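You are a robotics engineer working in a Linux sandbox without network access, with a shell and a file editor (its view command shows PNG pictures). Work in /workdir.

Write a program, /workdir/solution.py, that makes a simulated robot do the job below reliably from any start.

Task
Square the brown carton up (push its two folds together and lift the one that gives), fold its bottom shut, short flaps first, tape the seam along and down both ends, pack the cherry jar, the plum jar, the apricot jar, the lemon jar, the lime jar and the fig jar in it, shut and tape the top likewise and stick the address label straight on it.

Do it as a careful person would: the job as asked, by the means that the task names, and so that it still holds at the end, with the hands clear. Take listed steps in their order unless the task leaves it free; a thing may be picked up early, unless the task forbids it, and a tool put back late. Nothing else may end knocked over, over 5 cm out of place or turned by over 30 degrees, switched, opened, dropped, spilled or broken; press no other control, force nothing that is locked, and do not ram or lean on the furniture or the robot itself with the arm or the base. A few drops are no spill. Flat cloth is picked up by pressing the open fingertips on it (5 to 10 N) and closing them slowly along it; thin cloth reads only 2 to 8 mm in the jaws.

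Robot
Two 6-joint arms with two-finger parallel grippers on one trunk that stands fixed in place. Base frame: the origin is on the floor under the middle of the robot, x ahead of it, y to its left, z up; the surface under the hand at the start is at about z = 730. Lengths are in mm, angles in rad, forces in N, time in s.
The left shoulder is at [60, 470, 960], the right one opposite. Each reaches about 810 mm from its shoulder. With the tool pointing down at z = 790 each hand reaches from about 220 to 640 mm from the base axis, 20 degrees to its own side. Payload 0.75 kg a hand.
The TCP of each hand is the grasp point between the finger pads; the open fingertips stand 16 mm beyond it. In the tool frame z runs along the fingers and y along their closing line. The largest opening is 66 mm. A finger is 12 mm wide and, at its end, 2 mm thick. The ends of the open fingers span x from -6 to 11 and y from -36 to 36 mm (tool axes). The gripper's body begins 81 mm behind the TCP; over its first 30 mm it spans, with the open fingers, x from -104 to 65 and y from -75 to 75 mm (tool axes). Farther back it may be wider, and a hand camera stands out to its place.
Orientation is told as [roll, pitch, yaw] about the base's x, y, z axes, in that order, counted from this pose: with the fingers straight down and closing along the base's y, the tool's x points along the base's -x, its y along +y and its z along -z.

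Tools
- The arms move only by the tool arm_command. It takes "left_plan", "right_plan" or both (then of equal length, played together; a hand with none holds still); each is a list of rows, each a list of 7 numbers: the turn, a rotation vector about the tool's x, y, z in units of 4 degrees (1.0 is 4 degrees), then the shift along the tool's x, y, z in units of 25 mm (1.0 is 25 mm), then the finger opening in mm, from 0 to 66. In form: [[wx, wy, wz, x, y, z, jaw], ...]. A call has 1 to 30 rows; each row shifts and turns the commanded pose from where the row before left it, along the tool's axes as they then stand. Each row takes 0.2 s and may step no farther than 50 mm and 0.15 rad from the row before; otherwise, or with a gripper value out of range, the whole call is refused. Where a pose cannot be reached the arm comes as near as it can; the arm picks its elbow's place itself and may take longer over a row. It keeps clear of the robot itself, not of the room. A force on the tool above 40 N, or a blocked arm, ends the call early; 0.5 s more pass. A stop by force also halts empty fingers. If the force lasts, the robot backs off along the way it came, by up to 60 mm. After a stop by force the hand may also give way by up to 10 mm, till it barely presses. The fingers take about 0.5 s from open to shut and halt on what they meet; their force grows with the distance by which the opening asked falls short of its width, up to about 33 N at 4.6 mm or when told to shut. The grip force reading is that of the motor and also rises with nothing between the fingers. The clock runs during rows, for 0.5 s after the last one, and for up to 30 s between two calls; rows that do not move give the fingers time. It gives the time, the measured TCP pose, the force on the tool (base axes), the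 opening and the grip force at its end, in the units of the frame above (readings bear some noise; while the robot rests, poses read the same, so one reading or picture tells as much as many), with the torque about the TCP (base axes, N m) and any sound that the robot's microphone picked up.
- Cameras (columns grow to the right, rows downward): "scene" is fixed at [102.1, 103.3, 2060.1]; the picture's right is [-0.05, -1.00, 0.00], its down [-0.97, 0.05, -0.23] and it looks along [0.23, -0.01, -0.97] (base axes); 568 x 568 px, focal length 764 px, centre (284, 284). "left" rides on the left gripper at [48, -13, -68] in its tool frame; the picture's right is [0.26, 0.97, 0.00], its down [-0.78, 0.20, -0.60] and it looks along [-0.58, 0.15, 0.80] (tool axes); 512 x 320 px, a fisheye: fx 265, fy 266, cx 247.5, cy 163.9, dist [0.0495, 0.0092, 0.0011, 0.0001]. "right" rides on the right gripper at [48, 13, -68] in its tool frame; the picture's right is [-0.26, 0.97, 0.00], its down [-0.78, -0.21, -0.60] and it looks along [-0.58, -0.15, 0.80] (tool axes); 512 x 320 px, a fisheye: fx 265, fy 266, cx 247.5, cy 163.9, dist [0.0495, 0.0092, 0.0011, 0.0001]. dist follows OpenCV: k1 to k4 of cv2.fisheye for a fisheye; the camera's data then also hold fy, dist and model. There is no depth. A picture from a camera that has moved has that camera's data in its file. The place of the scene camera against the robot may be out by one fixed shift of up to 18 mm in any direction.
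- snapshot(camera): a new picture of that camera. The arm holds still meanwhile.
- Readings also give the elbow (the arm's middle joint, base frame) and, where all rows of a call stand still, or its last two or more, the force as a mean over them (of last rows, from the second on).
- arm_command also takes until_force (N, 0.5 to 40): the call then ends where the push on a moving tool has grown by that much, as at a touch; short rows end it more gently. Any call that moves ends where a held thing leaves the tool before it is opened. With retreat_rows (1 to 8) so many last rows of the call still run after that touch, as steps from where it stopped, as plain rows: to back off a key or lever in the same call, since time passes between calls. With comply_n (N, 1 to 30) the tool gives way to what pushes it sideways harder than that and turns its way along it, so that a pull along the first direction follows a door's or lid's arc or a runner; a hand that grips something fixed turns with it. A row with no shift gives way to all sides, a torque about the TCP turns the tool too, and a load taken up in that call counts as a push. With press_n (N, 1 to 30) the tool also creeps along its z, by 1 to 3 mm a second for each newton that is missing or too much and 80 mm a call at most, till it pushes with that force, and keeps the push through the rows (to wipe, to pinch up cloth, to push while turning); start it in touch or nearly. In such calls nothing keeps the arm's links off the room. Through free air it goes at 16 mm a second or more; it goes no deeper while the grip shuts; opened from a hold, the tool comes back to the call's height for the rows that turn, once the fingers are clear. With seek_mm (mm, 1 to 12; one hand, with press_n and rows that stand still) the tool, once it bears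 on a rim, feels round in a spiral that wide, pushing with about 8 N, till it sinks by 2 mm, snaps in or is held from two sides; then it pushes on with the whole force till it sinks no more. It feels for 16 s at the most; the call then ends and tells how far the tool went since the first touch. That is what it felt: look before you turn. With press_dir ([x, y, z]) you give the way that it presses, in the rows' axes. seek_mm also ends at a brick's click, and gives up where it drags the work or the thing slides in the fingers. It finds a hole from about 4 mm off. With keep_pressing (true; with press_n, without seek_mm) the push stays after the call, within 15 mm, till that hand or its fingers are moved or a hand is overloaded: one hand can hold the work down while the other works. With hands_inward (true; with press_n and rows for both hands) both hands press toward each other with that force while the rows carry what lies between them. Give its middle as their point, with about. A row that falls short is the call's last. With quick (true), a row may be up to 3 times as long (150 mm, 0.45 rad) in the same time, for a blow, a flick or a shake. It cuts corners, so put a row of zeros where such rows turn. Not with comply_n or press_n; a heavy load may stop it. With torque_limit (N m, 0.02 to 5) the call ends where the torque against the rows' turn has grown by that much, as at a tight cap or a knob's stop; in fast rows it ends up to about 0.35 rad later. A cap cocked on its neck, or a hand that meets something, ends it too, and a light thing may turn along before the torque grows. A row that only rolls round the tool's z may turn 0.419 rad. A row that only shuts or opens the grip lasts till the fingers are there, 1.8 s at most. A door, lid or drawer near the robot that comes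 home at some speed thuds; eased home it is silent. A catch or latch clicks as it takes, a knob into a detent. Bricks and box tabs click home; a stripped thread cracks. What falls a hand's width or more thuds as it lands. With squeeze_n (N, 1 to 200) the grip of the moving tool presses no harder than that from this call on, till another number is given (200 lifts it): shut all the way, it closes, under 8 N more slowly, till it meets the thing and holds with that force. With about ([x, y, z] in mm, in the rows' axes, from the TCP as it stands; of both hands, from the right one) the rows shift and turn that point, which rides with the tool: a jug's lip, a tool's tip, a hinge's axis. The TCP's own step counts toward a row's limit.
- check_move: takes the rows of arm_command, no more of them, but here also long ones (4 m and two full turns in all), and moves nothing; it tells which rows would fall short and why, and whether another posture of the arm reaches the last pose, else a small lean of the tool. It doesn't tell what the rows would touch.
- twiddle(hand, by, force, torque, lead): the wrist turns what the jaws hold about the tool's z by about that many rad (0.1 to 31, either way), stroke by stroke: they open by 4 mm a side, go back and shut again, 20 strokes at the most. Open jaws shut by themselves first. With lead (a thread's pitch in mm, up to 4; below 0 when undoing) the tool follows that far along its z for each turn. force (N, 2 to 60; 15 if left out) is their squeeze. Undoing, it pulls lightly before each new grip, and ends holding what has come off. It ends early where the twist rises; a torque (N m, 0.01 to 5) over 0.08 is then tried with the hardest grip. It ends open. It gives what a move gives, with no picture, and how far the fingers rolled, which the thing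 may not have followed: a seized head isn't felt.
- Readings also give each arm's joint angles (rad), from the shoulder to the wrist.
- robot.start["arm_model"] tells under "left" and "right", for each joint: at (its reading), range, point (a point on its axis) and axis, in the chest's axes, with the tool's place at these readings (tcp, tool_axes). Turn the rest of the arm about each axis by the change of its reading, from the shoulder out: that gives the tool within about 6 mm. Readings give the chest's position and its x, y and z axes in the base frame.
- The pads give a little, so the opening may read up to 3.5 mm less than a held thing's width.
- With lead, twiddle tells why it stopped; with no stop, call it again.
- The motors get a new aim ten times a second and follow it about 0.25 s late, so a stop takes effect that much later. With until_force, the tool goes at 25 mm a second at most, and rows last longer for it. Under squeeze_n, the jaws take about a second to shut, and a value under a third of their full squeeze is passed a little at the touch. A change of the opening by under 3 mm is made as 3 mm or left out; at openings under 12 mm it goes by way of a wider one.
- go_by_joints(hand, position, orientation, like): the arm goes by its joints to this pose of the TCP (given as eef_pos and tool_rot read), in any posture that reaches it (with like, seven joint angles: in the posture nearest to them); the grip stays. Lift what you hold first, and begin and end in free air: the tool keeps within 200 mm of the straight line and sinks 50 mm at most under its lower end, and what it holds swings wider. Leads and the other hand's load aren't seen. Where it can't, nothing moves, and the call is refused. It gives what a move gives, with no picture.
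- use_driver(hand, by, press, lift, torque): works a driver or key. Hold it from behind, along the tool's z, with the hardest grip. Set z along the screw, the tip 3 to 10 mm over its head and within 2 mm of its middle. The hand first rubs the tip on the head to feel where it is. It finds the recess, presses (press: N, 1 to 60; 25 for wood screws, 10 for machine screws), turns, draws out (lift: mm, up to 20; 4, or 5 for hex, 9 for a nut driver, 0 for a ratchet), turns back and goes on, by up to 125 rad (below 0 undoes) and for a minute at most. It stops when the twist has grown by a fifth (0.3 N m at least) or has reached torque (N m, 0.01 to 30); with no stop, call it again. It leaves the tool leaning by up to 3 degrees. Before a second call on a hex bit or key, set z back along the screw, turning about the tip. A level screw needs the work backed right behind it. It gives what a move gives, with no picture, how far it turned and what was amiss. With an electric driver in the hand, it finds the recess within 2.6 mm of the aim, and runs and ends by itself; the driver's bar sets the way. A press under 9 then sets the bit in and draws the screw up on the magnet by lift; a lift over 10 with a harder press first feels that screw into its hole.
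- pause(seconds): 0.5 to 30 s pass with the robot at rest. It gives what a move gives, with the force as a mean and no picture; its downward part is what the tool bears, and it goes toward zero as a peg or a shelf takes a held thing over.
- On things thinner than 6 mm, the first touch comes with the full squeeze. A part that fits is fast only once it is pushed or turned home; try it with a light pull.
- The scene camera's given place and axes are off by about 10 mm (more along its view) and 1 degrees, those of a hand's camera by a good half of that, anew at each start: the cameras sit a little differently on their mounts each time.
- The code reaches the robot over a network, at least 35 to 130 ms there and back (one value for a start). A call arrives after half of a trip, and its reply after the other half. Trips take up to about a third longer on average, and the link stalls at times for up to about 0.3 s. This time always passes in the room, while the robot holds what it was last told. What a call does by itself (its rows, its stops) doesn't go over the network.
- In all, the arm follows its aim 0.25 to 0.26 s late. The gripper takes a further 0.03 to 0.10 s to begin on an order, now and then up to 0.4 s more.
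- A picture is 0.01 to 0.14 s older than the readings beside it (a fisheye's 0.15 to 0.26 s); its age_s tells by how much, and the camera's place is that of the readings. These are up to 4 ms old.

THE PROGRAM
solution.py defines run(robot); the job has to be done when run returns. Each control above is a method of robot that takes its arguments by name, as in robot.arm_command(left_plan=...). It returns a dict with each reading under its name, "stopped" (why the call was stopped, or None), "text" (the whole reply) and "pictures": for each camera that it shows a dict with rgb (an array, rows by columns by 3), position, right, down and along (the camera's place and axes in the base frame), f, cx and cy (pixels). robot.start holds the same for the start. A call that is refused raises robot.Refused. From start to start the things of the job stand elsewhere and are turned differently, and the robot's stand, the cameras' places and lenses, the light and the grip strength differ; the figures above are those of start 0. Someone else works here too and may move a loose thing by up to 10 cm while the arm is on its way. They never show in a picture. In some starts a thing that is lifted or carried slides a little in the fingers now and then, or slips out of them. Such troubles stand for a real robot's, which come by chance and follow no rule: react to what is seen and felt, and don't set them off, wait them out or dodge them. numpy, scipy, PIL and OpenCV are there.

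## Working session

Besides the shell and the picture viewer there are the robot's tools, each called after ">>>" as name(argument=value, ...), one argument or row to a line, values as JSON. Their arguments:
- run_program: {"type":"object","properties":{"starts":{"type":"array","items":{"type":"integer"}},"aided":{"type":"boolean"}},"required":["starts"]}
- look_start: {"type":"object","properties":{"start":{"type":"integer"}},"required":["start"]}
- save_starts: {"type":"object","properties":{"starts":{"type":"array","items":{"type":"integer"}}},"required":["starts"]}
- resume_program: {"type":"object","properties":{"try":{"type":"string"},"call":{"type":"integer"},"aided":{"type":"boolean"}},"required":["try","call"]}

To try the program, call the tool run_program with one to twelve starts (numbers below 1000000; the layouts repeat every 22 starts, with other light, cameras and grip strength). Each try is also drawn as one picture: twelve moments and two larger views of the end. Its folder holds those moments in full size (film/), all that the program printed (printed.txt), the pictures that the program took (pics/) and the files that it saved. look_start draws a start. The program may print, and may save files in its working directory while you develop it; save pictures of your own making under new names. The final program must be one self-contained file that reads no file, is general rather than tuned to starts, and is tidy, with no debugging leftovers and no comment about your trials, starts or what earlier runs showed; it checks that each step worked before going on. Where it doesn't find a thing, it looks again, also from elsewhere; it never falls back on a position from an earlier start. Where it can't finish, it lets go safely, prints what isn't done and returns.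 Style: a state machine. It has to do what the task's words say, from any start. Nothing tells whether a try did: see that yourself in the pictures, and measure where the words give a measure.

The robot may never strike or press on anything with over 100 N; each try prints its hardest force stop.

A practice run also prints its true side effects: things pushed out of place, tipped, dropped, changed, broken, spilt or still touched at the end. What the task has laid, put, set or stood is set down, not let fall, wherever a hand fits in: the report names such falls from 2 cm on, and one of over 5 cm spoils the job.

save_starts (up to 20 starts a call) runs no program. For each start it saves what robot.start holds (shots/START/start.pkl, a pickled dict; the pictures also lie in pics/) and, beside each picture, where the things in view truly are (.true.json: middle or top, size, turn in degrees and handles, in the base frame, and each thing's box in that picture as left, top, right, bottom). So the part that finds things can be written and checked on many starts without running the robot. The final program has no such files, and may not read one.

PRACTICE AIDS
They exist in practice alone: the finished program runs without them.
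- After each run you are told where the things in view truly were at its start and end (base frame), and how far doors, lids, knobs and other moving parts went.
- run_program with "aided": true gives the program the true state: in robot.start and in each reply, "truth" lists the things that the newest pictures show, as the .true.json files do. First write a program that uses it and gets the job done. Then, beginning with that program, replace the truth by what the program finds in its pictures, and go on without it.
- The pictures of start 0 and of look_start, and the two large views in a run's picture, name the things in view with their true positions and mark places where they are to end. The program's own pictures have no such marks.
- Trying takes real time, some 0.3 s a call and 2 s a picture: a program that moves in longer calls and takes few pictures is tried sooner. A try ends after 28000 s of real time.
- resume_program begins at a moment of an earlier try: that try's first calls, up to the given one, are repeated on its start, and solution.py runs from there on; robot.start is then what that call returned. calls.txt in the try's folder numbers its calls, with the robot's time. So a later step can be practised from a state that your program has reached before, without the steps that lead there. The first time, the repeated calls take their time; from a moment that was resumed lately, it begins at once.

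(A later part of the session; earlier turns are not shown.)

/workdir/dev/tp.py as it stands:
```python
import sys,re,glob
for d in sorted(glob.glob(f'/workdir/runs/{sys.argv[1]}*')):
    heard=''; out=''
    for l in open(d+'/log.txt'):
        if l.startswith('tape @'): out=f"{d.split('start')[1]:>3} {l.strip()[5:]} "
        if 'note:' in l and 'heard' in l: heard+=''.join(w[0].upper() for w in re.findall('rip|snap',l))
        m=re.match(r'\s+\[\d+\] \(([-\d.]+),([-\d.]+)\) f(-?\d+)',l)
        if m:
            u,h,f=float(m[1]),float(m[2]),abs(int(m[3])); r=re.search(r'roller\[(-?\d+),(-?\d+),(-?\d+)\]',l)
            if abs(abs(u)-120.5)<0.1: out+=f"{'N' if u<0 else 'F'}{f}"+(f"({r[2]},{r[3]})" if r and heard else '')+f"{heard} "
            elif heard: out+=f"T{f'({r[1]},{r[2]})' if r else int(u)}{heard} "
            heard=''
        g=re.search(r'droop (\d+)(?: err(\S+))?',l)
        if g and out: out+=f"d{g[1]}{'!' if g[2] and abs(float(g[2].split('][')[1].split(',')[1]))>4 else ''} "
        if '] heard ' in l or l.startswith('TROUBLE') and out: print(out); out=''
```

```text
truly, parts that move: brown carton back wall turns from 90 (shut) to 0 (open) degrees: 178 at the start, 45 to 178 on the way, 90.7 at the end; brown carton back bottom flap turns from 90 (shut) to 0 (open) degrees: 0 at the start, -9.6 to 90.3 on the way, 90 at the end; brown carton left wall turns from 90 (shut) to 0 (open) degrees: 2 at the start, 2 to 135 on the way, 89.3 at the end; brown carton right wall turns from 90 (shut) to 0 (open) degrees: 2 at the start, 2 to 135 on the way, 89.3 at the end; brown carton back top flap turns from 90 (shut) to 0 (open) degrees: 0 at the start, -79.6 to 90.3 on the way, 90.2 at the end; brown carton front bottom flap turns from 90 (shut) to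 0 (open) degrees: 0 at the start, -1 to 90.6 on the way, 90.1 at the end; brown carton left bottom flap turns from 90 (shut) to 0 (open) degrees: 0 at the start, -0.1 to 137.3 on the way, 89.7 at the end; brown carton right top flap turns from 90 (shut) to 0 (open) degrees: -0 at the start, -80.3 to 129.1 on the way, 89.9 at the end
The tape has not taken all along the seam.
The carton is packed, taped and labelled.

start 33: the program ran to its end; ended at 1337 s after 848 calls; force stops 0; side effects: none; picture: runs/098_start33/film.png
truly, at the start (base frame, mm): cherry jar middle [319.0, -229.0, 753.0], turned -160.0 degrees; brown carton inside top [385.0, 246.0, 808.0], turned -107.0 degrees; plum jar middle [434.0, -59.0, 753.0], turned -48.0 degrees; apricot jar middle [450.0, -246.0, 753.0], turned 56.0 degrees; lemon jar middle [351.0, -125.0, 753.0], turned 82.0 degrees; lime jar middle [520.0, -129.0, 753.0], turned 166.0 degrees; fig jar middle [620.0, 127.0, 753.0], turned 95.0 degrees; address label middle [625.0, -188.0, 805.0], turned -87.0 degrees; brown carton back wall middle [387.0, 88.0, 741.0], turned to 178.0 degrees (shut 90.0, open 0.0); brown carton back bottom flap middle [298.0, 116.0, 741.0], turned to 0.0 degrees (shut 90.0, open 0.0); brown carton left wall middle [441.0, 260.0, 738.0], turned to 2.0 degrees (shut 90.0, open 0.0); brown carton front bottom flap middle [343.0, 259.0, 732.0], turned to 0.0 degrees (shut 90.0, open 0.0); brown carton left bottom flap middle [355.0, 287.0, 738.0], turned to 0.0 degrees (shut 90.0, open 0.0); brown carton right wall middle [378.0, 59.0, 734.0], turned to 2.0 degrees (shut 90.0, open 0.0); growing cup middle [345.0, -335.0, 752.0], turned -90.0 degrees; brown carton right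 bottom flap middle [292.0, 86.0, 734.0], turned to -0.0 degrees (shut 90.0, open 0.0)
truly, at the end (base frame, mm): brown carton middle [312.0, 57.0, 787.0], turned 40.0 degrees; apricot jar middle [378.0, -22.0, 756.0], turned 118.0 degrees; lemon jar middle [427.0, 14.0, 760.0], turned -102.0 degrees; address label middle [625.0, -188.0, 805.0], turned -87.0 degrees; growing cup middle [345.0, -335.0, 752.0], turned -90.0 degrees; chives name plate middle [330.0, -435.0, 754.0], turned -90.0 degrees; growing cup middle [435.0, -335.0, 752.0], turned -90.0 degrees; brown carton back top flap middle [428.0, -80.0, 871.0], turned to -42.1 degrees (shut 90.0, open 0.0); thyme name plate middle [330.0, -510.0, 754.0], turned -90.0 degrees; brown carton front top flap middle [331.0, 34.0, 866.0], turned to 52.6 degrees (shut 90.0, open 0.0); brown carton left top flap middle [309.0, -46.0, 841.0], turned to 87.2 degrees (shut 90.0, open 0.0); label rack middle [330.0, -510.0, 738.0], turned -90.0 degrees; brown carton left wall middle [280.0, -70.0, 787.0], turned to 89.8 degrees (shut 90.0, open 0.0); brown carton right top flap middle [414.0, 43.0, 841.0], turned to 87.1 degrees (shut 90.0, open 0.0); growing cup middle [525.0, -335.0, 752.0], turned -90.0 degrees; basil name plate middle [330.0, -585.0, 754.0], turned -90.0 degrees
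truly, parts that move: brown carton back wall turns from 90 (shut) to 0 (open) degrees: 178 at the start, 45 to 178 on the way, 90.2 at the end; brown carton back bottom flap turns from 90 (shut) to 0 (open) degrees: 0 at the start, -9.7 to 90.4 on the way, 90 at the end; brown carton left wall turns from 90 (shut) to 0 (open) degrees: 2 at the start, 2 to 135 on the way, 89.8 at the end; brown carton front bottom flap turns from 90 (shut) to 0 (open) degrees: 0 at the start, -2.1 to 90.4 on the way, 90 at the end; brown carton left bottom flap turns from 90 (shut) to 0 (open) degrees: 0 at the start, -0.6 to 136.4 on the way, 89.7 at the end; brown carton right wall turns from 90 (shut) to 0 (open) degrees: 2 at the start, 2 to 135 on the way, 89.8 at the end; brown carton right bottom flap turns from 90 (shut) to 0 (open) degrees: -0 at the start, -0 to 135.3 on the way, 89.7 at the end; brown carton back top flap turns from 90 (shut) to 0 (open) degrees: 0 at the start, -83.4 to 1.3 on the way, -42.1 at the end
square: the carton does not give
The tape has not taken all along the seam.
aim_gun: the tape gun does not show in the hand
The tape has not taken all along the seam.
raise_long: the left hand has no way to work at [369. -13. 917.]
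raise_long: the left hand has no way to work at [370. -14. 916.]
raise_long: the left hand has no way to work at [370. -13. 917.]
Stopped at 'raise_long'. Not done: tape the top, stick the label on

start 35: the program ran to its end; ended at 1343 s after 852 calls; force stops 0; side effects: none; picture: runs/098_start35/film.png
truly, at the start (base frame, mm): cherry jar middle [287.0, -93.0, 753.0], turned -127.0 degrees; brown carton inside top [240.0, 233.0, 808.0], turned -82.0 degrees; plum jar middle [339.0, -185.0, 753.0], turned -153.0 degrees; apricot jar middle [406.0, -69.0, 753.0], turned -2.0 degrees; lemon jar middle [579.0, 23.0, 753.0], turned -140.0 degrees; lime jar middle [488.0, -61.0, 753.0], turned -51.0 degrees; fig jar middle [452.0, -171.0, 753.0], turned 78.0 degrees; address label middle [634.0, -125.0, 805.0], turned -107.0 degrees; brown carton back wall middle [309.0, 91.0, 741.0], turned to 178.0 degrees (shut 90.0, open 0.0); brown carton back top flap middle [402.0, 104.0, 741.0], turned to 0.0 degrees (shut 90.0, open 0.0); brown carton left wall middle [285.0, 270.0, 738.0], turned to 2.0 degrees (shut 90.0, open 0.0); brown carton right wall middle [313.0, 61.0, 734.0], turned to 2.0 degrees (shut 90.0, open 0.0); brown carton back bottom flap middle [216.0, 79.0, 741.0], turned to 0.0 degrees (shut 90.0, open 0.0); brown carton front top flap middle [382.0, 252.0, 732.0], turned to 0.0 degrees (shut 90.0, open 0.0); brown carton left top flap middle [374.0, 282.0, 738.0], turned to 0.0 degrees (shut 90.0, open 0.0); brown carton right top flap middle [402.0, 73.0, 734.0], turned to -0.0 degrees (shut 90.0, open 0.0)
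truly, at the end (base frame, mm): brown carton middle [307.0, 65.0, 787.0], turned 42.0 degrees; address label middle [380.0, -19.0, 845.0], turned -49.0 degrees; brown carton back top flap middle [384.0, -21.0, 843.0], turned to 90.2 degrees (shut 90.0, open 0.0); brown carton front top flap middle [332.0, 37.0, 843.0], turned to 90.2 degrees (shut 90.0, open 0.0); brown carton left top flap middle [307.0, -38.0, 839.0], turned to 89.9 degrees (shut 90.0, open 0.0); brown carton right top flap middle [409.0, 54.0, 839.0], turned to 89.9 degrees (shut 90.0, open 0.0); brown carton back wall middle [410.0, -49.0, 787.0], turned to 90.2 degrees (shut 90.0, open 0.0); brown carton left wall middle [279.0, -64.0, 787.0], turned to 89.8 degrees (shut 90.0, open 0.0); brown carton right wall middle [438.0, 79.0, 787.0], turned to 89.8 degrees (shut 90.0, open 0.0); growing cup middle [295.0, -335.0, 752.0], turned -90.0 degrees; growing cup middle [385.0, -335.0, 752.0], turned -90.0 degrees; growing cup middle [475.0, -335.0, 752.0], turned -90.0 degrees; label feeder middle [659.0, -132.0, 767.0], turned -107.0 degrees; chives name plate middle [280.0, -435.0, 754.0], turned -90.0 degrees; carton leaflet middle [730.0, 214.0, 863.0], turned -91.0 degrees; label rack middle [280.0, -510.0, 738.0], turned -90.0 degrees
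truly, parts that move: brown carton back wall turns from 90 (shut) to 0 (open) degrees: 178 at the start, 45 to 178 on the way, 90.2 at the end; brown carton back top flap turns from 90 (shut) to 0 (open) degrees: 0 at the start, -82.3 to 90.3 on the way, 90.2 at the end; brown carton left wall turns from 90 (shut) to 0 (open) degrees: 2 at the start, 2 to 135 on the way, 89.8 at the end; brown carton right wall turns from 90 (shut) to 0 (open) degrees: 2 at the start, 2 to 135 on the way, 89.8 at the end; brown carton back bottom flap turns from 90 (shut) to 0 (open) degrees: 0 at the start, -10.8 to 90.3 on the way, 90 at the end; brown carton front top flap turns from 90 (shut) to 0 (open) degrees: 0 at the start, -87.5 to 90.3 on the way, 90.2 at the end; brown carton left top flap turns from 90 (shut) to 0 (open) degrees: 0 at the start, -88.7 to 133.1 on the way, 89.9 at the end; brown carton right top flap turns from 90 (shut) to 0 (open) degrees: -0 at the start, -88.4 to 136.4 on the way, 89.9 at the end
The carton is packed, taped and labelled.

start 36: the program ran to its end; ended at 1136 s after 745 calls; force stops 3, the hardest at 44 N; side effects: none; picture: runs/098_start36/film.png
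truly, at the start (base frame, mm): cherry jar middle [359.0, -1.0, 753.0], turned 149.0 degrees; brown carton inside top [431.0, 351.0, 808.0], turned -128.0 degrees; plum jar middle [496.0, -199.0, 753.0], turned 54.0 degrees; apricot jar middle [432.0, -75.0, 753.0], turned -180.0 degrees; lemon jar middle [354.0, -158.0, 753.0], turned -41.0 degrees; lime jar middle [453.0, 20.0, 753.0], turned -69.0 degrees; fig jar middle [531.0, -53.0, 753.0], turned -21.0 degrees; address label middle [640.0, -84.0, 805.0], turned -81.0 degrees; growing cup middle [385.0, -285.0, 752.0], turned -90.0 degrees; growing cup middle [475.0, -285.0, 752.0], turned -90.0 degrees; brown carton back wall middle [379.0, 202.0, 741.0], turned to 178.0 degrees (shut 90.0, open 0.0); brown carton back bottom flap middle [304.0, 260.0, 741.0], turned to 0.0 degrees (shut 90.0, open 0.0); growing cup middle [295.0, -285.0, 752.0], turned -90.0 degrees; brown carton right wall middle [360.0, 178.0, 734.0], turned to 2.0 degrees (shut 90.0, open 0.0); brown carton right bottom flap middle [289.0, 234.0, 734.0], turned to -0.0 degrees (shut 90.0, open 0.0); brown carton back top flap middle [453.0, 145.0, 741.0], turned to 0.0 degrees (shut 90.0, open 0.0)
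truly, at the end (base frame, mm): brown carton middle [275.0, 38.0, 787.0], turned 41.0 degrees; cherry jar middle [305.0, 2.0, 756.0], turned 133.0 degrees; brown carton inside top [326.0, -20.0, 738.0], turned 41.0 degrees; plum jar middle [343.0, -44.0, 756.0], turned 116.0 degrees; apricot jar middle [351.0, 40.0, 760.0], turned 84.0 degrees; lemon jar middle [389.0, -3.0, 760.0], turned 165.0 degrees; lime jar middle [263.0, -38.0, 760.0], turned 127.0 degrees; fig jar middle [531.0, -53.0, 753.0], turned -21.0 degrees; address label middle [640.0, -84.0, 805.0], turned -81.0 degrees; brown carton left top flap middle [226.0, -108.0, 867.0], turned to -44.0 degrees (shut 90.0, open 0.0); chives name plate middle [280.0, -385.0, 754.0], turned -90.0 degrees; growing cup middle [291.0, -290.0, 752.0], turned -88.0 degrees; thyme name plate middle [280.0, -460.0, 754.0], turned -90.0 degrees; growing cup middle [385.0, -285.0, 752.0], turned -90.0 degrees; brown carton front top flap middle [259.0, 57.0, 872.0], turned to -40.8 degrees (shut 90.0, open 0.0); brown carton back top flap middle [397.0, -100.0, 866.0], turned to -52.7 degrees (shut 90.0, open 0.0)
truly, parts that move: brown carton back wall turns from 90 (shut) to 0 (open) degrees: 178 at the start, 45 to 178 on the way, 90.2 at the end; brown carton back bottom flap turns from 90 (shut) to 0 (open) degrees: 0 at the start, -8.1 to 90.4 on the way, 90 at the end; brown carton right wall turns from 90 (shut) to 0 (open) degrees: 2 at the start, 2 to 135 on the way, 89.8 at the end; brown carton right bottom flap turns from 90 (shut) to 0 (open) degrees: -0 at the start, -0 to 136.6 on the way, 89.7 at the end; brown carton back top flap turns from 90 (shut) to 0 (open) degrees: 0 at the start, -96.9 to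 1.4 on the way, -52.7 at the end; brown carton right top flap turns from 90 (shut) to 0 (open) degrees: -0 at the start, -89.4 to 0.7 on the way, -47.2 at the end; brown carton front bottom flap turns from 90 (shut) to 0 (open) degrees: 0 at the start, -1.5 to 90.4 on the way, 90 at the end; brown carton left top flap turns from 90 (shut) to 0 (open) degrees: 0 at the start, -88.1 to 0 on the way, -44 at the end
make_room: a move was cut short: stopped in row 6 (right hand): the held thing left the tool; the commanded pose is now the measured one
fold_short: a move was cut short: stopped in row 18 (left hand): the force on the tool passed its limit at 44 N (the readings are from after the stop); the commanded pose is now the measured one
fold_short: a move was cut short: stopped in row 17 (left hand): the force on the tool passed its limit at 44 N (the readings are from after the stop); the commanded pose is now the measured one
pack: a move was cut short: stopped in row 1 (right hand): the force on the tool passed its limit at 41 N (the readings are from after the stop); the commanded pose is now the measured one
pack: out of reach: fig
pack: out of reach: fig
stopped pack

start 37: the program ran to its end; ended at 1462 s after 888 calls; force stops 0; side effects: none; picture: runs/098_start37/film.png
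truly, at the start (base frame, mm): cherry jar middle [389.0, -121.0, 753.0], turned 2.0 degrees; brown carton inside top [373.0, 299.0, 808.0], turned -126.0 degrees; plum jar middle [480.0, -177.0, 753.0], turned 140.0 degrees; apricot jar middle [559.0, 99.0, 753.0], turned -86.0 degrees; lemon jar middle [285.0, -128.0, 753.0], turned 94.0 degrees; lime jar middle [556.0, 7.0, 753.0], turned -16.0 degrees; fig jar middle [423.0, -25.0, 753.0], turned 179.0 degrees; address label middle [623.0, -150.0, 805.0], turned -105.0 degrees; brown carton back wall middle [324.0, 148.0, 741.0], turned to 178.0 degrees (shut 90.0, open 0.0); brown carton back top flap middle [400.0, 93.0, 741.0], turned to 0.0 degrees (shut 90.0, open 0.0); brown carton right wall middle [306.0, 124.0, 734.0], turned to 2.0 degrees (shut 90.0, open 0.0); brown carton left wall middle [431.0, 293.0, 738.0], turned to 2.0 degrees (shut 90.0, open 0.0); brown carton back bottom flap middle [248.0, 204.0, 741.0], turned to 0.0 degrees (shut 90.0, open 0.0); brown carton front top flap middle [488.0, 213.0, 732.0], turned to 0.0 degrees (shut 90.0, open 0.0); brown carton right top flap middle [379.0, 71.0, 734.0], turned to -0.0 degrees (shut 90.0, open 0.0); brown carton left top flap middle [503.0, 240.0, 738.0], turned to 0.0 degrees (shut 90.0, open 0.0)
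truly, at the end (base frame, mm): brown carton middle [320.0, 84.0, 787.0], turned 39.0 degrees; address label middle [385.0, 1.0, 846.0], turned -52.0 degrees; brown carton back top flap middle [393.0, -6.0, 843.0], turned to 90.2 degrees (shut 90.0, open 0.0); brown carton left top flap middle [315.0, -19.0, 839.0], turned to 89.9 degrees (shut 90.0, open 0.0); brown carton front top flap middle [344.0, 54.0, 843.0], turned to 90.2 degrees (shut 90.0, open 0.0); brown carton right top flap middle [422.0, 67.0, 839.0], turned to 89.9 degrees (shut 90.0, open 0.0); brown carton left wall middle [285.0, -43.0, 787.0], turned to 89.7 degrees (shut 90.0, open 0.0); brown carton back wall middle [416.0, -36.0, 787.0], turned to 90.2 degrees (shut 90.0, open 0.0); brown carton right wall middle [451.0, 91.0, 787.0], turned to 89.7 degrees (shut 90.0, open 0.0); growing cup middle [295.0, -335.0, 752.0], turned -90.0 degrees; growing cup middle [385.0, -335.0, 752.0], turned -90.0 degrees; growing cup middle [475.0, -335.0, 752.0], turned -90.0 degrees; label feeder middle [648.0, -157.0, 767.0], turned -105.0 degrees; carton leaflet middle [741.0, 184.0, 863.0], turned -82.0 degrees
truly, parts that move: brown carton back wall turns from 90 (shut) to 0 (open) degrees: 178 at the start, 45 to 178 on the way, 90.2 at the end; brown carton back top flap turns from 90 (shut) to 0 (open) degrees: 0 at the start, -83 to 90.3 on the way, 90.2 at the end; brown carton right wall turns from 90 (shut) to 0 (open) degrees: 2 at the start, 2 to 135 on the way, 89.7 at the end; brown carton left wall turns from 90 (shut) to 0 (open) degrees: 2 at the start, 2 to 135 on the way, 89.7 at the end; brown carton back bottom flap turns from 90 (shut) to 0 (open) degrees: 0 at the start, -11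 to 90.3 on the way, 90 at the end; brown carton front top flap turns from 90 (shut) to 0 (open) degrees: 0 at the start, -86.1 to 90.3 on the way, 90.2 at the end; brown carton right top flap turns from 90 (shut) to 0 (open) degrees: -0 at the start, -86.6 to 129.7 on the way, 89.9 at the end; brown carton left top flap turns from 90 (shut) to 0 (open) degrees: 0 at the start, -87.7 to 136.4 on the way, 89.9 at the end
The tape has not taken all along the seam.
The carton is packed, taped and labelled.

start 38: the program ran to its end; ended at 786 s after 498 calls; force stops 4, the hardest at 58 N; side effects: none; picture: runs/098_start38/film.png
truly, at the start (base frame, mm): cherry jar middle [262.0, -59.0, 753.0], turned 132.0 degrees; brown carton inside top [384.0, 273.0, 808.0], turned -112.0 degrees; plum jar middle [493.0, -30.0, 753.0], turned 107.0 degrees; apricot jar middle [461.0, -181.0, 753.0], turned -51.0 degrees; lemon jar middle [383.0, -252.0, 753.0], turned 102.0 degrees; lime jar middle [597.0, 31.0, 753.0], turned -106.0 degrees; fig jar middle [366.0, -122.0, 753.0], turned -144.0 degrees; address label middle [580.0, -158.0, 805.0], turned -87.0 degrees; brown carton back bottom flap middle [288.0, 150.0, 741.0], turned to 0.0 degrees (shut 90.0, open 0.0); brown carton back wall middle [375.0, 115.0, 741.0], turned to 178.0 degrees (shut 90.0, open 0.0); brown carton right bottom flap middle [280.0, 120.0, 734.0], turned to -0.0 degrees (shut 90.0, open 0.0); brown carton right wall middle [364.0, 87.0, 734.0], turned to 2.0 degrees (shut 90.0, open 0.0); growing cup middle [385.0, -335.0, 752.0], turned -90.0 degrees; growing cup middle [295.0, -335.0, 752.0], turned -90.0 degrees; brown carton back top flap middle [462.0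, 81.0, 741.0], turned to 0.0 degrees (shut 90.0, open 0.0); brown carton front bottom flap middle [343.0, 289.0, 732.0], turned to 0.0 degrees (shut 90.0, open 0.0)
truly, at the end (base frame, mm): brown carton middle [483.0, 71.0, 839.0], turned -76.0 degrees; cherry jar middle [248.0, -187.0, 753.0], turned -153.0 degrees; plum jar middle [581.0, 131.0, 753.0], turned 107.0 degrees; apricot jar middle [461.0, -181.0, 753.0], turned -51.0 degrees; lemon jar middle [383.0, -252.0, 753.0], turned 102.0 degrees; lime jar middle [613.0, 203.0, 753.0], turned -77.0 degrees; fig jar middle [323.0, -187.0, 753.0], turned -145.0 degrees; address label middle [580.0, -158.0, 805.0], turned -87.0 degrees; brown carton front top flap middle [392.0, 48.0, 839.0], turned to 1.2 degrees (shut 90.0, open 0.0); brown carton front bottom flap middle [546.0, 48.0, 837.0], turned to 90.0 degrees (shut 90.0, open 0.0); brown carton right wall middle [503.0, -8.0, 945.0], turned to 87.4 degrees (shut 90.0, open 0.0); brown carton right top flap middle [416.0, -30.0, 945.0], turned to 0.4 degrees (shut 90.0, open 0.0); brown carton back bottom flap middle [565.0, -27.0, 840.0], turned to 89.9 degrees (shut 90.0, open 0.0); brown carton back wall middle [520.0, -78.0, 838.0], turned to 92.6 degrees (shut 90.0, open 0.0); brown carton left wall middle [501.0, 1.0, 732.0], turned to 87.4 degrees (shut 90.0, open 0.0); brown carton back top flap middle [429.0, -100.0, 838.0], turned to 1.3 degrees (shut 90.0, open 0.0)
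truly, parts that move: brown carton back bottom flap turns from 90 (shut) to 0 (open) degrees: 0 at the start, -11 to 90.3 on the way, 89.9 at the end; brown carton back wall turns from 90 (shut) to 0 (open) degrees: 178 at the start, 45 to 178 on the way, 92.6 at the end; brown carton right bottom flap turns from 90 (shut) to 0 (open) degrees: -0 at the start, -0.8 to 135.9 on the way, 89.9 at the end; brown carton right wall turns from 90 (shut) to 0 (open) degrees: 2 at the start, 2 to 135 on the way, 87.4 at the end; brown carton back top flap turns from 90 (shut) to 0 (open) degrees: 0 at the start, 0 to 6.8 on the way, 1.3 at the end; brown carton front bottom flap turns from 90 (shut) to 0 (open) degrees: 0 at the start, -2.3 to 90.4 on the way, 90 at the end; brown carton left bottom flap turns from 90 (shut) to 0 (open) degrees: 0 at the start, -0.4 to 137 on the way, 89.7 at the end; brown carton left wall turns from 90 (shut) to 0 (open) degrees: 2 at the start, 2 to 135 on the way, 87.4 at the end
flip: a move was cut short: stopped in row 6 (left hand): the force on the tool passed its limit at 40 N (the readings are from after the stop); the commanded pose is now the measured one
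draw_near: a move was cut short: stopped in row 3 (left hand): the force on the tool passed its limit at 57 N (the readings are from after the stop); the commanded pose is now the measured one
draw_near: a move was cut short: stopped in row 4 (left hand): the force on the tool passed its limit at 58 N (the readings are from after the stop); the commanded pose is now the measured one
draw_near: the left fingers have shut on nothing
draw_near: a move was cut short: stopped in row 4 (left hand): the force on the tool passed its limit at 46 N (the readings are from after the stop); the commanded pose is now the measured one
draw_near: the left fingers have shut on nothing
stopped draw_near

start 43: the program ran to its end; ended at 323 s after 242 calls; force stops 6, the hardest at 40 N; side effects: pc plum is still touched; picture: runs/098_start43/film.png
truly, at the start (base frame, mm): cherry jar middle [667.0, 264.0, 753.0], turned 72.0 degrees; brown carton inside top [401.0, 392.0, 808.0], turned -74.0 degrees; plum jar middle [319.0, -48.0, 753.0], turned -109.0 degrees; apricot jar middle [450.0, 70.0, 753.0], turned -41.0 degrees; lemon jar middle [429.0, -90.0, 753.0], turned -21.0 degrees; lime jar middle [531.0, 67.0, 753.0], turned -178.0 degrees; fig jar middle [526.0, -95.0, 753.0], turned 76.0 degrees; address label middle [639.0, 68.0, 805.0], turned -109.0 degrees; growing cup middle [345.0, -185.0, 752.0], turned -90.0 degrees; growing cup middle [435.0, -185.0, 752.0], turned -90.0 degrees; brown carton left bottom flap middle [354.0, 410.0, 738.0], turned to 0.0 degrees (shut 90.0, open 0.0); brown carton left wall middle [441.0, 435.0, 738.0], turned to 2.0 degrees (shut 90.0, open 0.0); brown carton front bottom flap middle [359.0, 380.0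, 732.0], turned to 0.0 degrees (shut 90.0, open 0.0); growing cup middle [525.0, -185.0, 752.0], turned -90.0 degrees; brown carton back bottom flap middle [399.0, 236.0, 741.0], turned to 0.0 degrees (shut 90.0, open 0.0); brown carton left top flap middle [528.0, 459.0, 738.0], turned to 0.0 degrees (shut 90.0, open 0.0)
truly, at the end (base frame, mm): cherry jar middle [667.0, 264.0, 753.0], turned 72.0 degrees; brown carton inside top [401.0, 392.0, 808.0], turned -74.0 degrees; plum jar middle [408.0, -262.0, 815.0], turned -141.0 degrees; apricot jar middle [450.0, 70.0, 753.0], turned -41.0 degrees; lemon jar middle [497.0, -245.0, 754.0], turned -60.0 degrees; lime jar middle [531.0, 67.0, 753.0], turned -178.0 degrees; fig jar middle [526.0, -95.0, 753.0], turned 76.0 degrees; address label middle [639.0, 68.0, 805.0], turned -109.0 degrees; growing cup middle [435.0, -185.0, 752.0], turned -90.0 degrees; chives name plate middle [330.0, -285.0, 754.0], turned -90.0 degrees; growing cup middle [345.0, -185.0, 752.0], turned -90.0 degrees; thyme name plate middle [330.0, -360.0, 754.0], turned -90.0 degrees; label rack middle [330.0, -360.0, 738.0], turned -90.0 degrees; growing cup middle [525.0, -185.0, 752.0], turned -90.0 degrees; planter trough middle [428.0, -399.0, 761.0], turned -84.0 degrees; basil name plate middle [330.0, -435.0, 754.0], turned -90.0 degrees
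truly, parts that move: brown carton left bottom flap turns from 90 (shut) to 0 (open) degrees: 0 at the start, 0 to 0 on the way, 0 at the end; brown carton left wall turns from 90 (shut) to 0 (open) degrees: 2 at the start, 2 to 2 on the way, 2 at the end; brown carton front bottom flap turns from 90 (shut) to 0 (open) degrees: 0 at the start, 0 to 0 on the way, 0 at the end; brown carton back bottom flap turns from 90 (shut) to 0 (open) degrees: 0 at the start, 0 to 0 on the way, 0 at the end; brown carton left top flap turns from 90 (shut) to 0 (open) degrees: 0 at the start, 0 to 0 on the way, 0 at the end; brown carton back top flap turns from 90 (shut) to 0 (open) degrees: 0 at the start, 0 to 0 on the way, 0 at the end; brown carton back wall turns from 90 (shut) to 0 (open) degrees: 178 at the start, 178 to 178 on the way, 178 at the end; brown carton front top flap turns from 90 (shut) to 0 (open) degrees: 0 at the start, 0 to 0 on the way, 0 at the end
make_room: a move was cut short: stopped in row 4 (right hand): the force on the tool passed its limit at 40 N (the readings are from after the stop); the commanded pose is now the measured one
make_room: a move was cut short: stopped in row 1 (right hand): the force on the tool passed its limit at 40 N (the readings are from after the stop); the commanded pose is now the measured one
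make_room: a move was cut short: stopped in row 4 (right hand): the force on the tool passed its limit at 40 N (the readings are from after the stop); the commanded pose is now the measured one
make_room: a move was cut short: stopped in row 1 (right hand): the force on the tool passed its limit at 40 N (the readings are from after the stop); the commanded pose is now the measured one
make_room: a move was cut short: stopped in row 4 (right hand): the force on the tool passed its limit at 40 N (the readings are from after the stop); the commanded pose is now the measured one
make_room: a move was cut short: stopped in row 4 (right hand): the force on the tool passed its limit at 40 N (the readings are from after the stop); the commanded pose is now the measured one
stopped make_room
```

```bash
cd /workdir; grep -l SLOW runs/098*/log.txt; python3 dev/tp.py 098 | cut -c1-260
```

```text
 24 @275 d50 N6(-1,-49)R N9(-3,-23)R N9(-5,-2)R d50 T(-99,2)R T(-79,2)R T(-13,2)RR T(50,2)RR T(110,2)RR d51 F6(-1,-10)R F9(0,-34)R F9(0,-53)R F9(1,-54)S 
 24 @705 d44 N6(8,-48)R N9(7,-29)R N9(5,-10)R d44 T(-97,5)R T(-78,6)R T(-12,6)RR T(53,8)RR T(110,4)RR d45 F6(5,-10)R F9(0,-31)R F9(-1,-50)R F9(1,-55)S 
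 26 @241 d53 N6(-12,-47)R N9(-10,-26)R N9(-11,-8)R d53 T(-98,-10)R T(-81,-9)R T(-14,-10)RR T(53,-5)RR T(114,-1)RR d53 F6 F9(-2,-13)R F12(0,-32)R F12(0,-55)R F12(4,-53)S 
 26 @694 d55 N6(4,-53)R N9(0,-31)R N9(0,-10)R d55 T(-98,3)R T(-77,4)R T(-15,4)RR T(49,4)RR T(105,4)RR d55 F6(2,-16)R F9(0,-38)R F9(0,-58)R F9(1,-56)SRS 
 27 @377 d53 N6(-2,-49)R N9(0,-24)R N9(0,-5)R d54 T(-97,3)R T(-78,3)R T(-12,1)RR T(51,3)RR T(106,1)RR d54 F6(2,-7)R F9(-1,-23)R F9(-2,-46)R F9(0,-49)S 
 28 @332 d53 N6 N9(1,-45)R N12(0,-24)R N12(1,-5)R d52 T(-96,4)R T(-79,4)R T(-9,3)RR T(54,5)RR d53 F6 F9(2,-10)SR F12(3,-31)R F12(3,-53)R F12(8,-53)S 
 28 @515 d53 N6(6,-49)R N9(4,-23)R N9(5,-3)R d53 T(-95,4)R T(-74,4)R T(-7,3)RR T(56,5)RR T(113,5)R d53 F6 F9(6,-11)R F12(5,-29)R F12(6,-53)R F12(10,-53)S 
 28 @993 d52 N6 N9(4,-50)R N12(4,-32)R N12(3,-14)R d51 T(-95,8)R T(-76,9)R T(-9,10)RR T(51,13)RR T(109,15)R d51 F6(8,-13)R F9(5,-38)R F9(6,-59)RSR F9(8,-56)S 
 30 @331 d41 N6(-1,-53)R N9(-5,-33)R N9(-5,-14)R d44 T(-92,-4)R T(-72,-4)R T(-31,-3)RR T(52,-2)RRR T(115,-3)RR d45 F6(-2,-13)R F9(-5,-31)R F9(-6,-55)R F9(-5,-54)S 
 30 @778 d35 N6(0,-52)R N9(-1,-33)R N9(-2,-14)R d38 T(-96,4)R T(-77,5)R T(-13,3)RR T(48,6)RR T(99,1)RR d38 F6(-2,-11)R F9(-1,-34)R F9(-4,-58)R F9(-4,-56)SRS 
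 32 @296 d43 N6 N9 N12(4,-53)R N15 N18 N21 N15 N18 N21 T(-96,-9)SR T(-76,-8)R T(-30,-9)RR T(46,-10)RRR T(101,-8)RR F6(-2,-16)R F9(1,-35)R F9(2,-58)R F9(4,-56)S 
 32 @417 d40 N6(1,-54)R N9(0,-34)R N9(-2,-14)R d42 T(-90,0)R T(-69,3)R T(-12,1)RRR T(55,3)RR T(117,6)R d41 F6(-1,-6)R F9(-1,-24)R F9(-2,-46)R F9(0,-52)S 
 32 @828 d39 N6(1,-56)R N9(-1,-36)R N9(-2,-18)R d41 T(-96,2)R T(-73,2)R T(-8,1)RR T(54,5)RR T(118,5)R d41 F6(0,-3)R F9(5,-33)R F9(3,-58)R F9(6,-56)SRS 
 33 @289 d38 N6(11,-52)R N9(8,-32)R N9(9,-12)R d42 T(-1,20)S d39 F6(7,-4)R F9(5,-24)R F9(5,-49)R F9 F12(4,-43)S 
 33 @413 d40 N6(-2,-52)R N9(-5,-31)R N9(-6,-14)R d42 T(-93,-4)R T(-71,-3)R T(-35,-5)RR T(57,-1)RRR T(115,0)R d41 F6(-8,-6)R F9(-9,-27)R F9(-7,-48)R F9(-8,-51)S 
 35 @319 d41 N6(8,-51)R N9(5,-30)R N9(5,-11)R d43 T(-97,5)R T(-77,5)R T(-12,3)RR T(55,3)RR T(113,2)R d42 F6(-1,-11)R F9(-1,-26)R F9(1,-49)R F9(3,-52)S 
 35 @741 d38 N6(8,-53)R N9(5,-36)R N9(6,-17)R d41 T(-76,8)R T(-9,8)RR T(51,6)RR T(108,9)R d41 F6(3,-9)R F9(2,-30)R F9(3,-53)R F9(3,-57)SRS 
 36 @384 d51 N6 N9 N12(-2,-55)R N15(-2,-34)R N15(1,-15)R d50 T(-99,2)R T(-78,-2)R T(-13,1)RR T(50,1)R T(102,-4)RR d50 F6 F9(1,-22)R F12(-1,-41)R F12 F15 F18 F12(0,-56)S 
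 37 @292 d52 N6(0,-51)R N9(-3,-26)R N9(-1,-7)R d52 T(-96,-2)R T(-74,-2)R T(-11,-3)RR T(53,-2)RR T(113,0)R d52 F6(-4,-9)R F9(-5,-28)R F9(-5,-51)R F9(-6,-54)S 
 37 @696 d52 N6(4,-49)R N9(5,-33)R N9(4,-16)R d52 T(-96,6)R T(-14,5)RR T(51,8)RR d52 F6(4,-17)SR F9(3,-35)R F9(3,-55)R F9(3,-56)SRS 
 37 @783 d51 N6(3,-51)R N9(1,-33)R N9(2,-13)R d52 T(-95,5)R T(-74,6)R T(-10,6)RR T(49,8)RR T(104,6)RR d51 F6(1,-11)R F9(0,-25)R F9(0,-47)R F9(1,-55)S 
 38 @299 d40 N6(0,-51)R N9(-6,-28)R N9(-4,-8)R d43 T(-97,2)R T(-75,3)R T(-10,1)RR T(56,3)RR T(117,4)R d43 F6(-2,-5)R F9(-1,-26)R F9(-2,-51)R F9(-1,-51)S 
```

```bash
cd /workdir && ls && wc -l src/*.py && ls runs | tail -20
```

```text
__pycache__
dev
pics
runs
shots
solution.py
src
start0
v
   480 src/a_core.py
   183 src/b_jars.py
    79 src/c_fit.py
   185 src/c_travel.py
   161 src/d_carton.py
   102 src/e_gun.py
    78 src/e_label.py
   937 src/f_job.py
  2205 total
096_start17
096_start3
096_start7
096_start9
097_start0
097_start17
097_start3
097_start4
098_start24
098_start26
098_start27
098_start28
098_start30
098_start32
098_start33
098_start35
098_start36
098_start37
098_start38
098_start43
```

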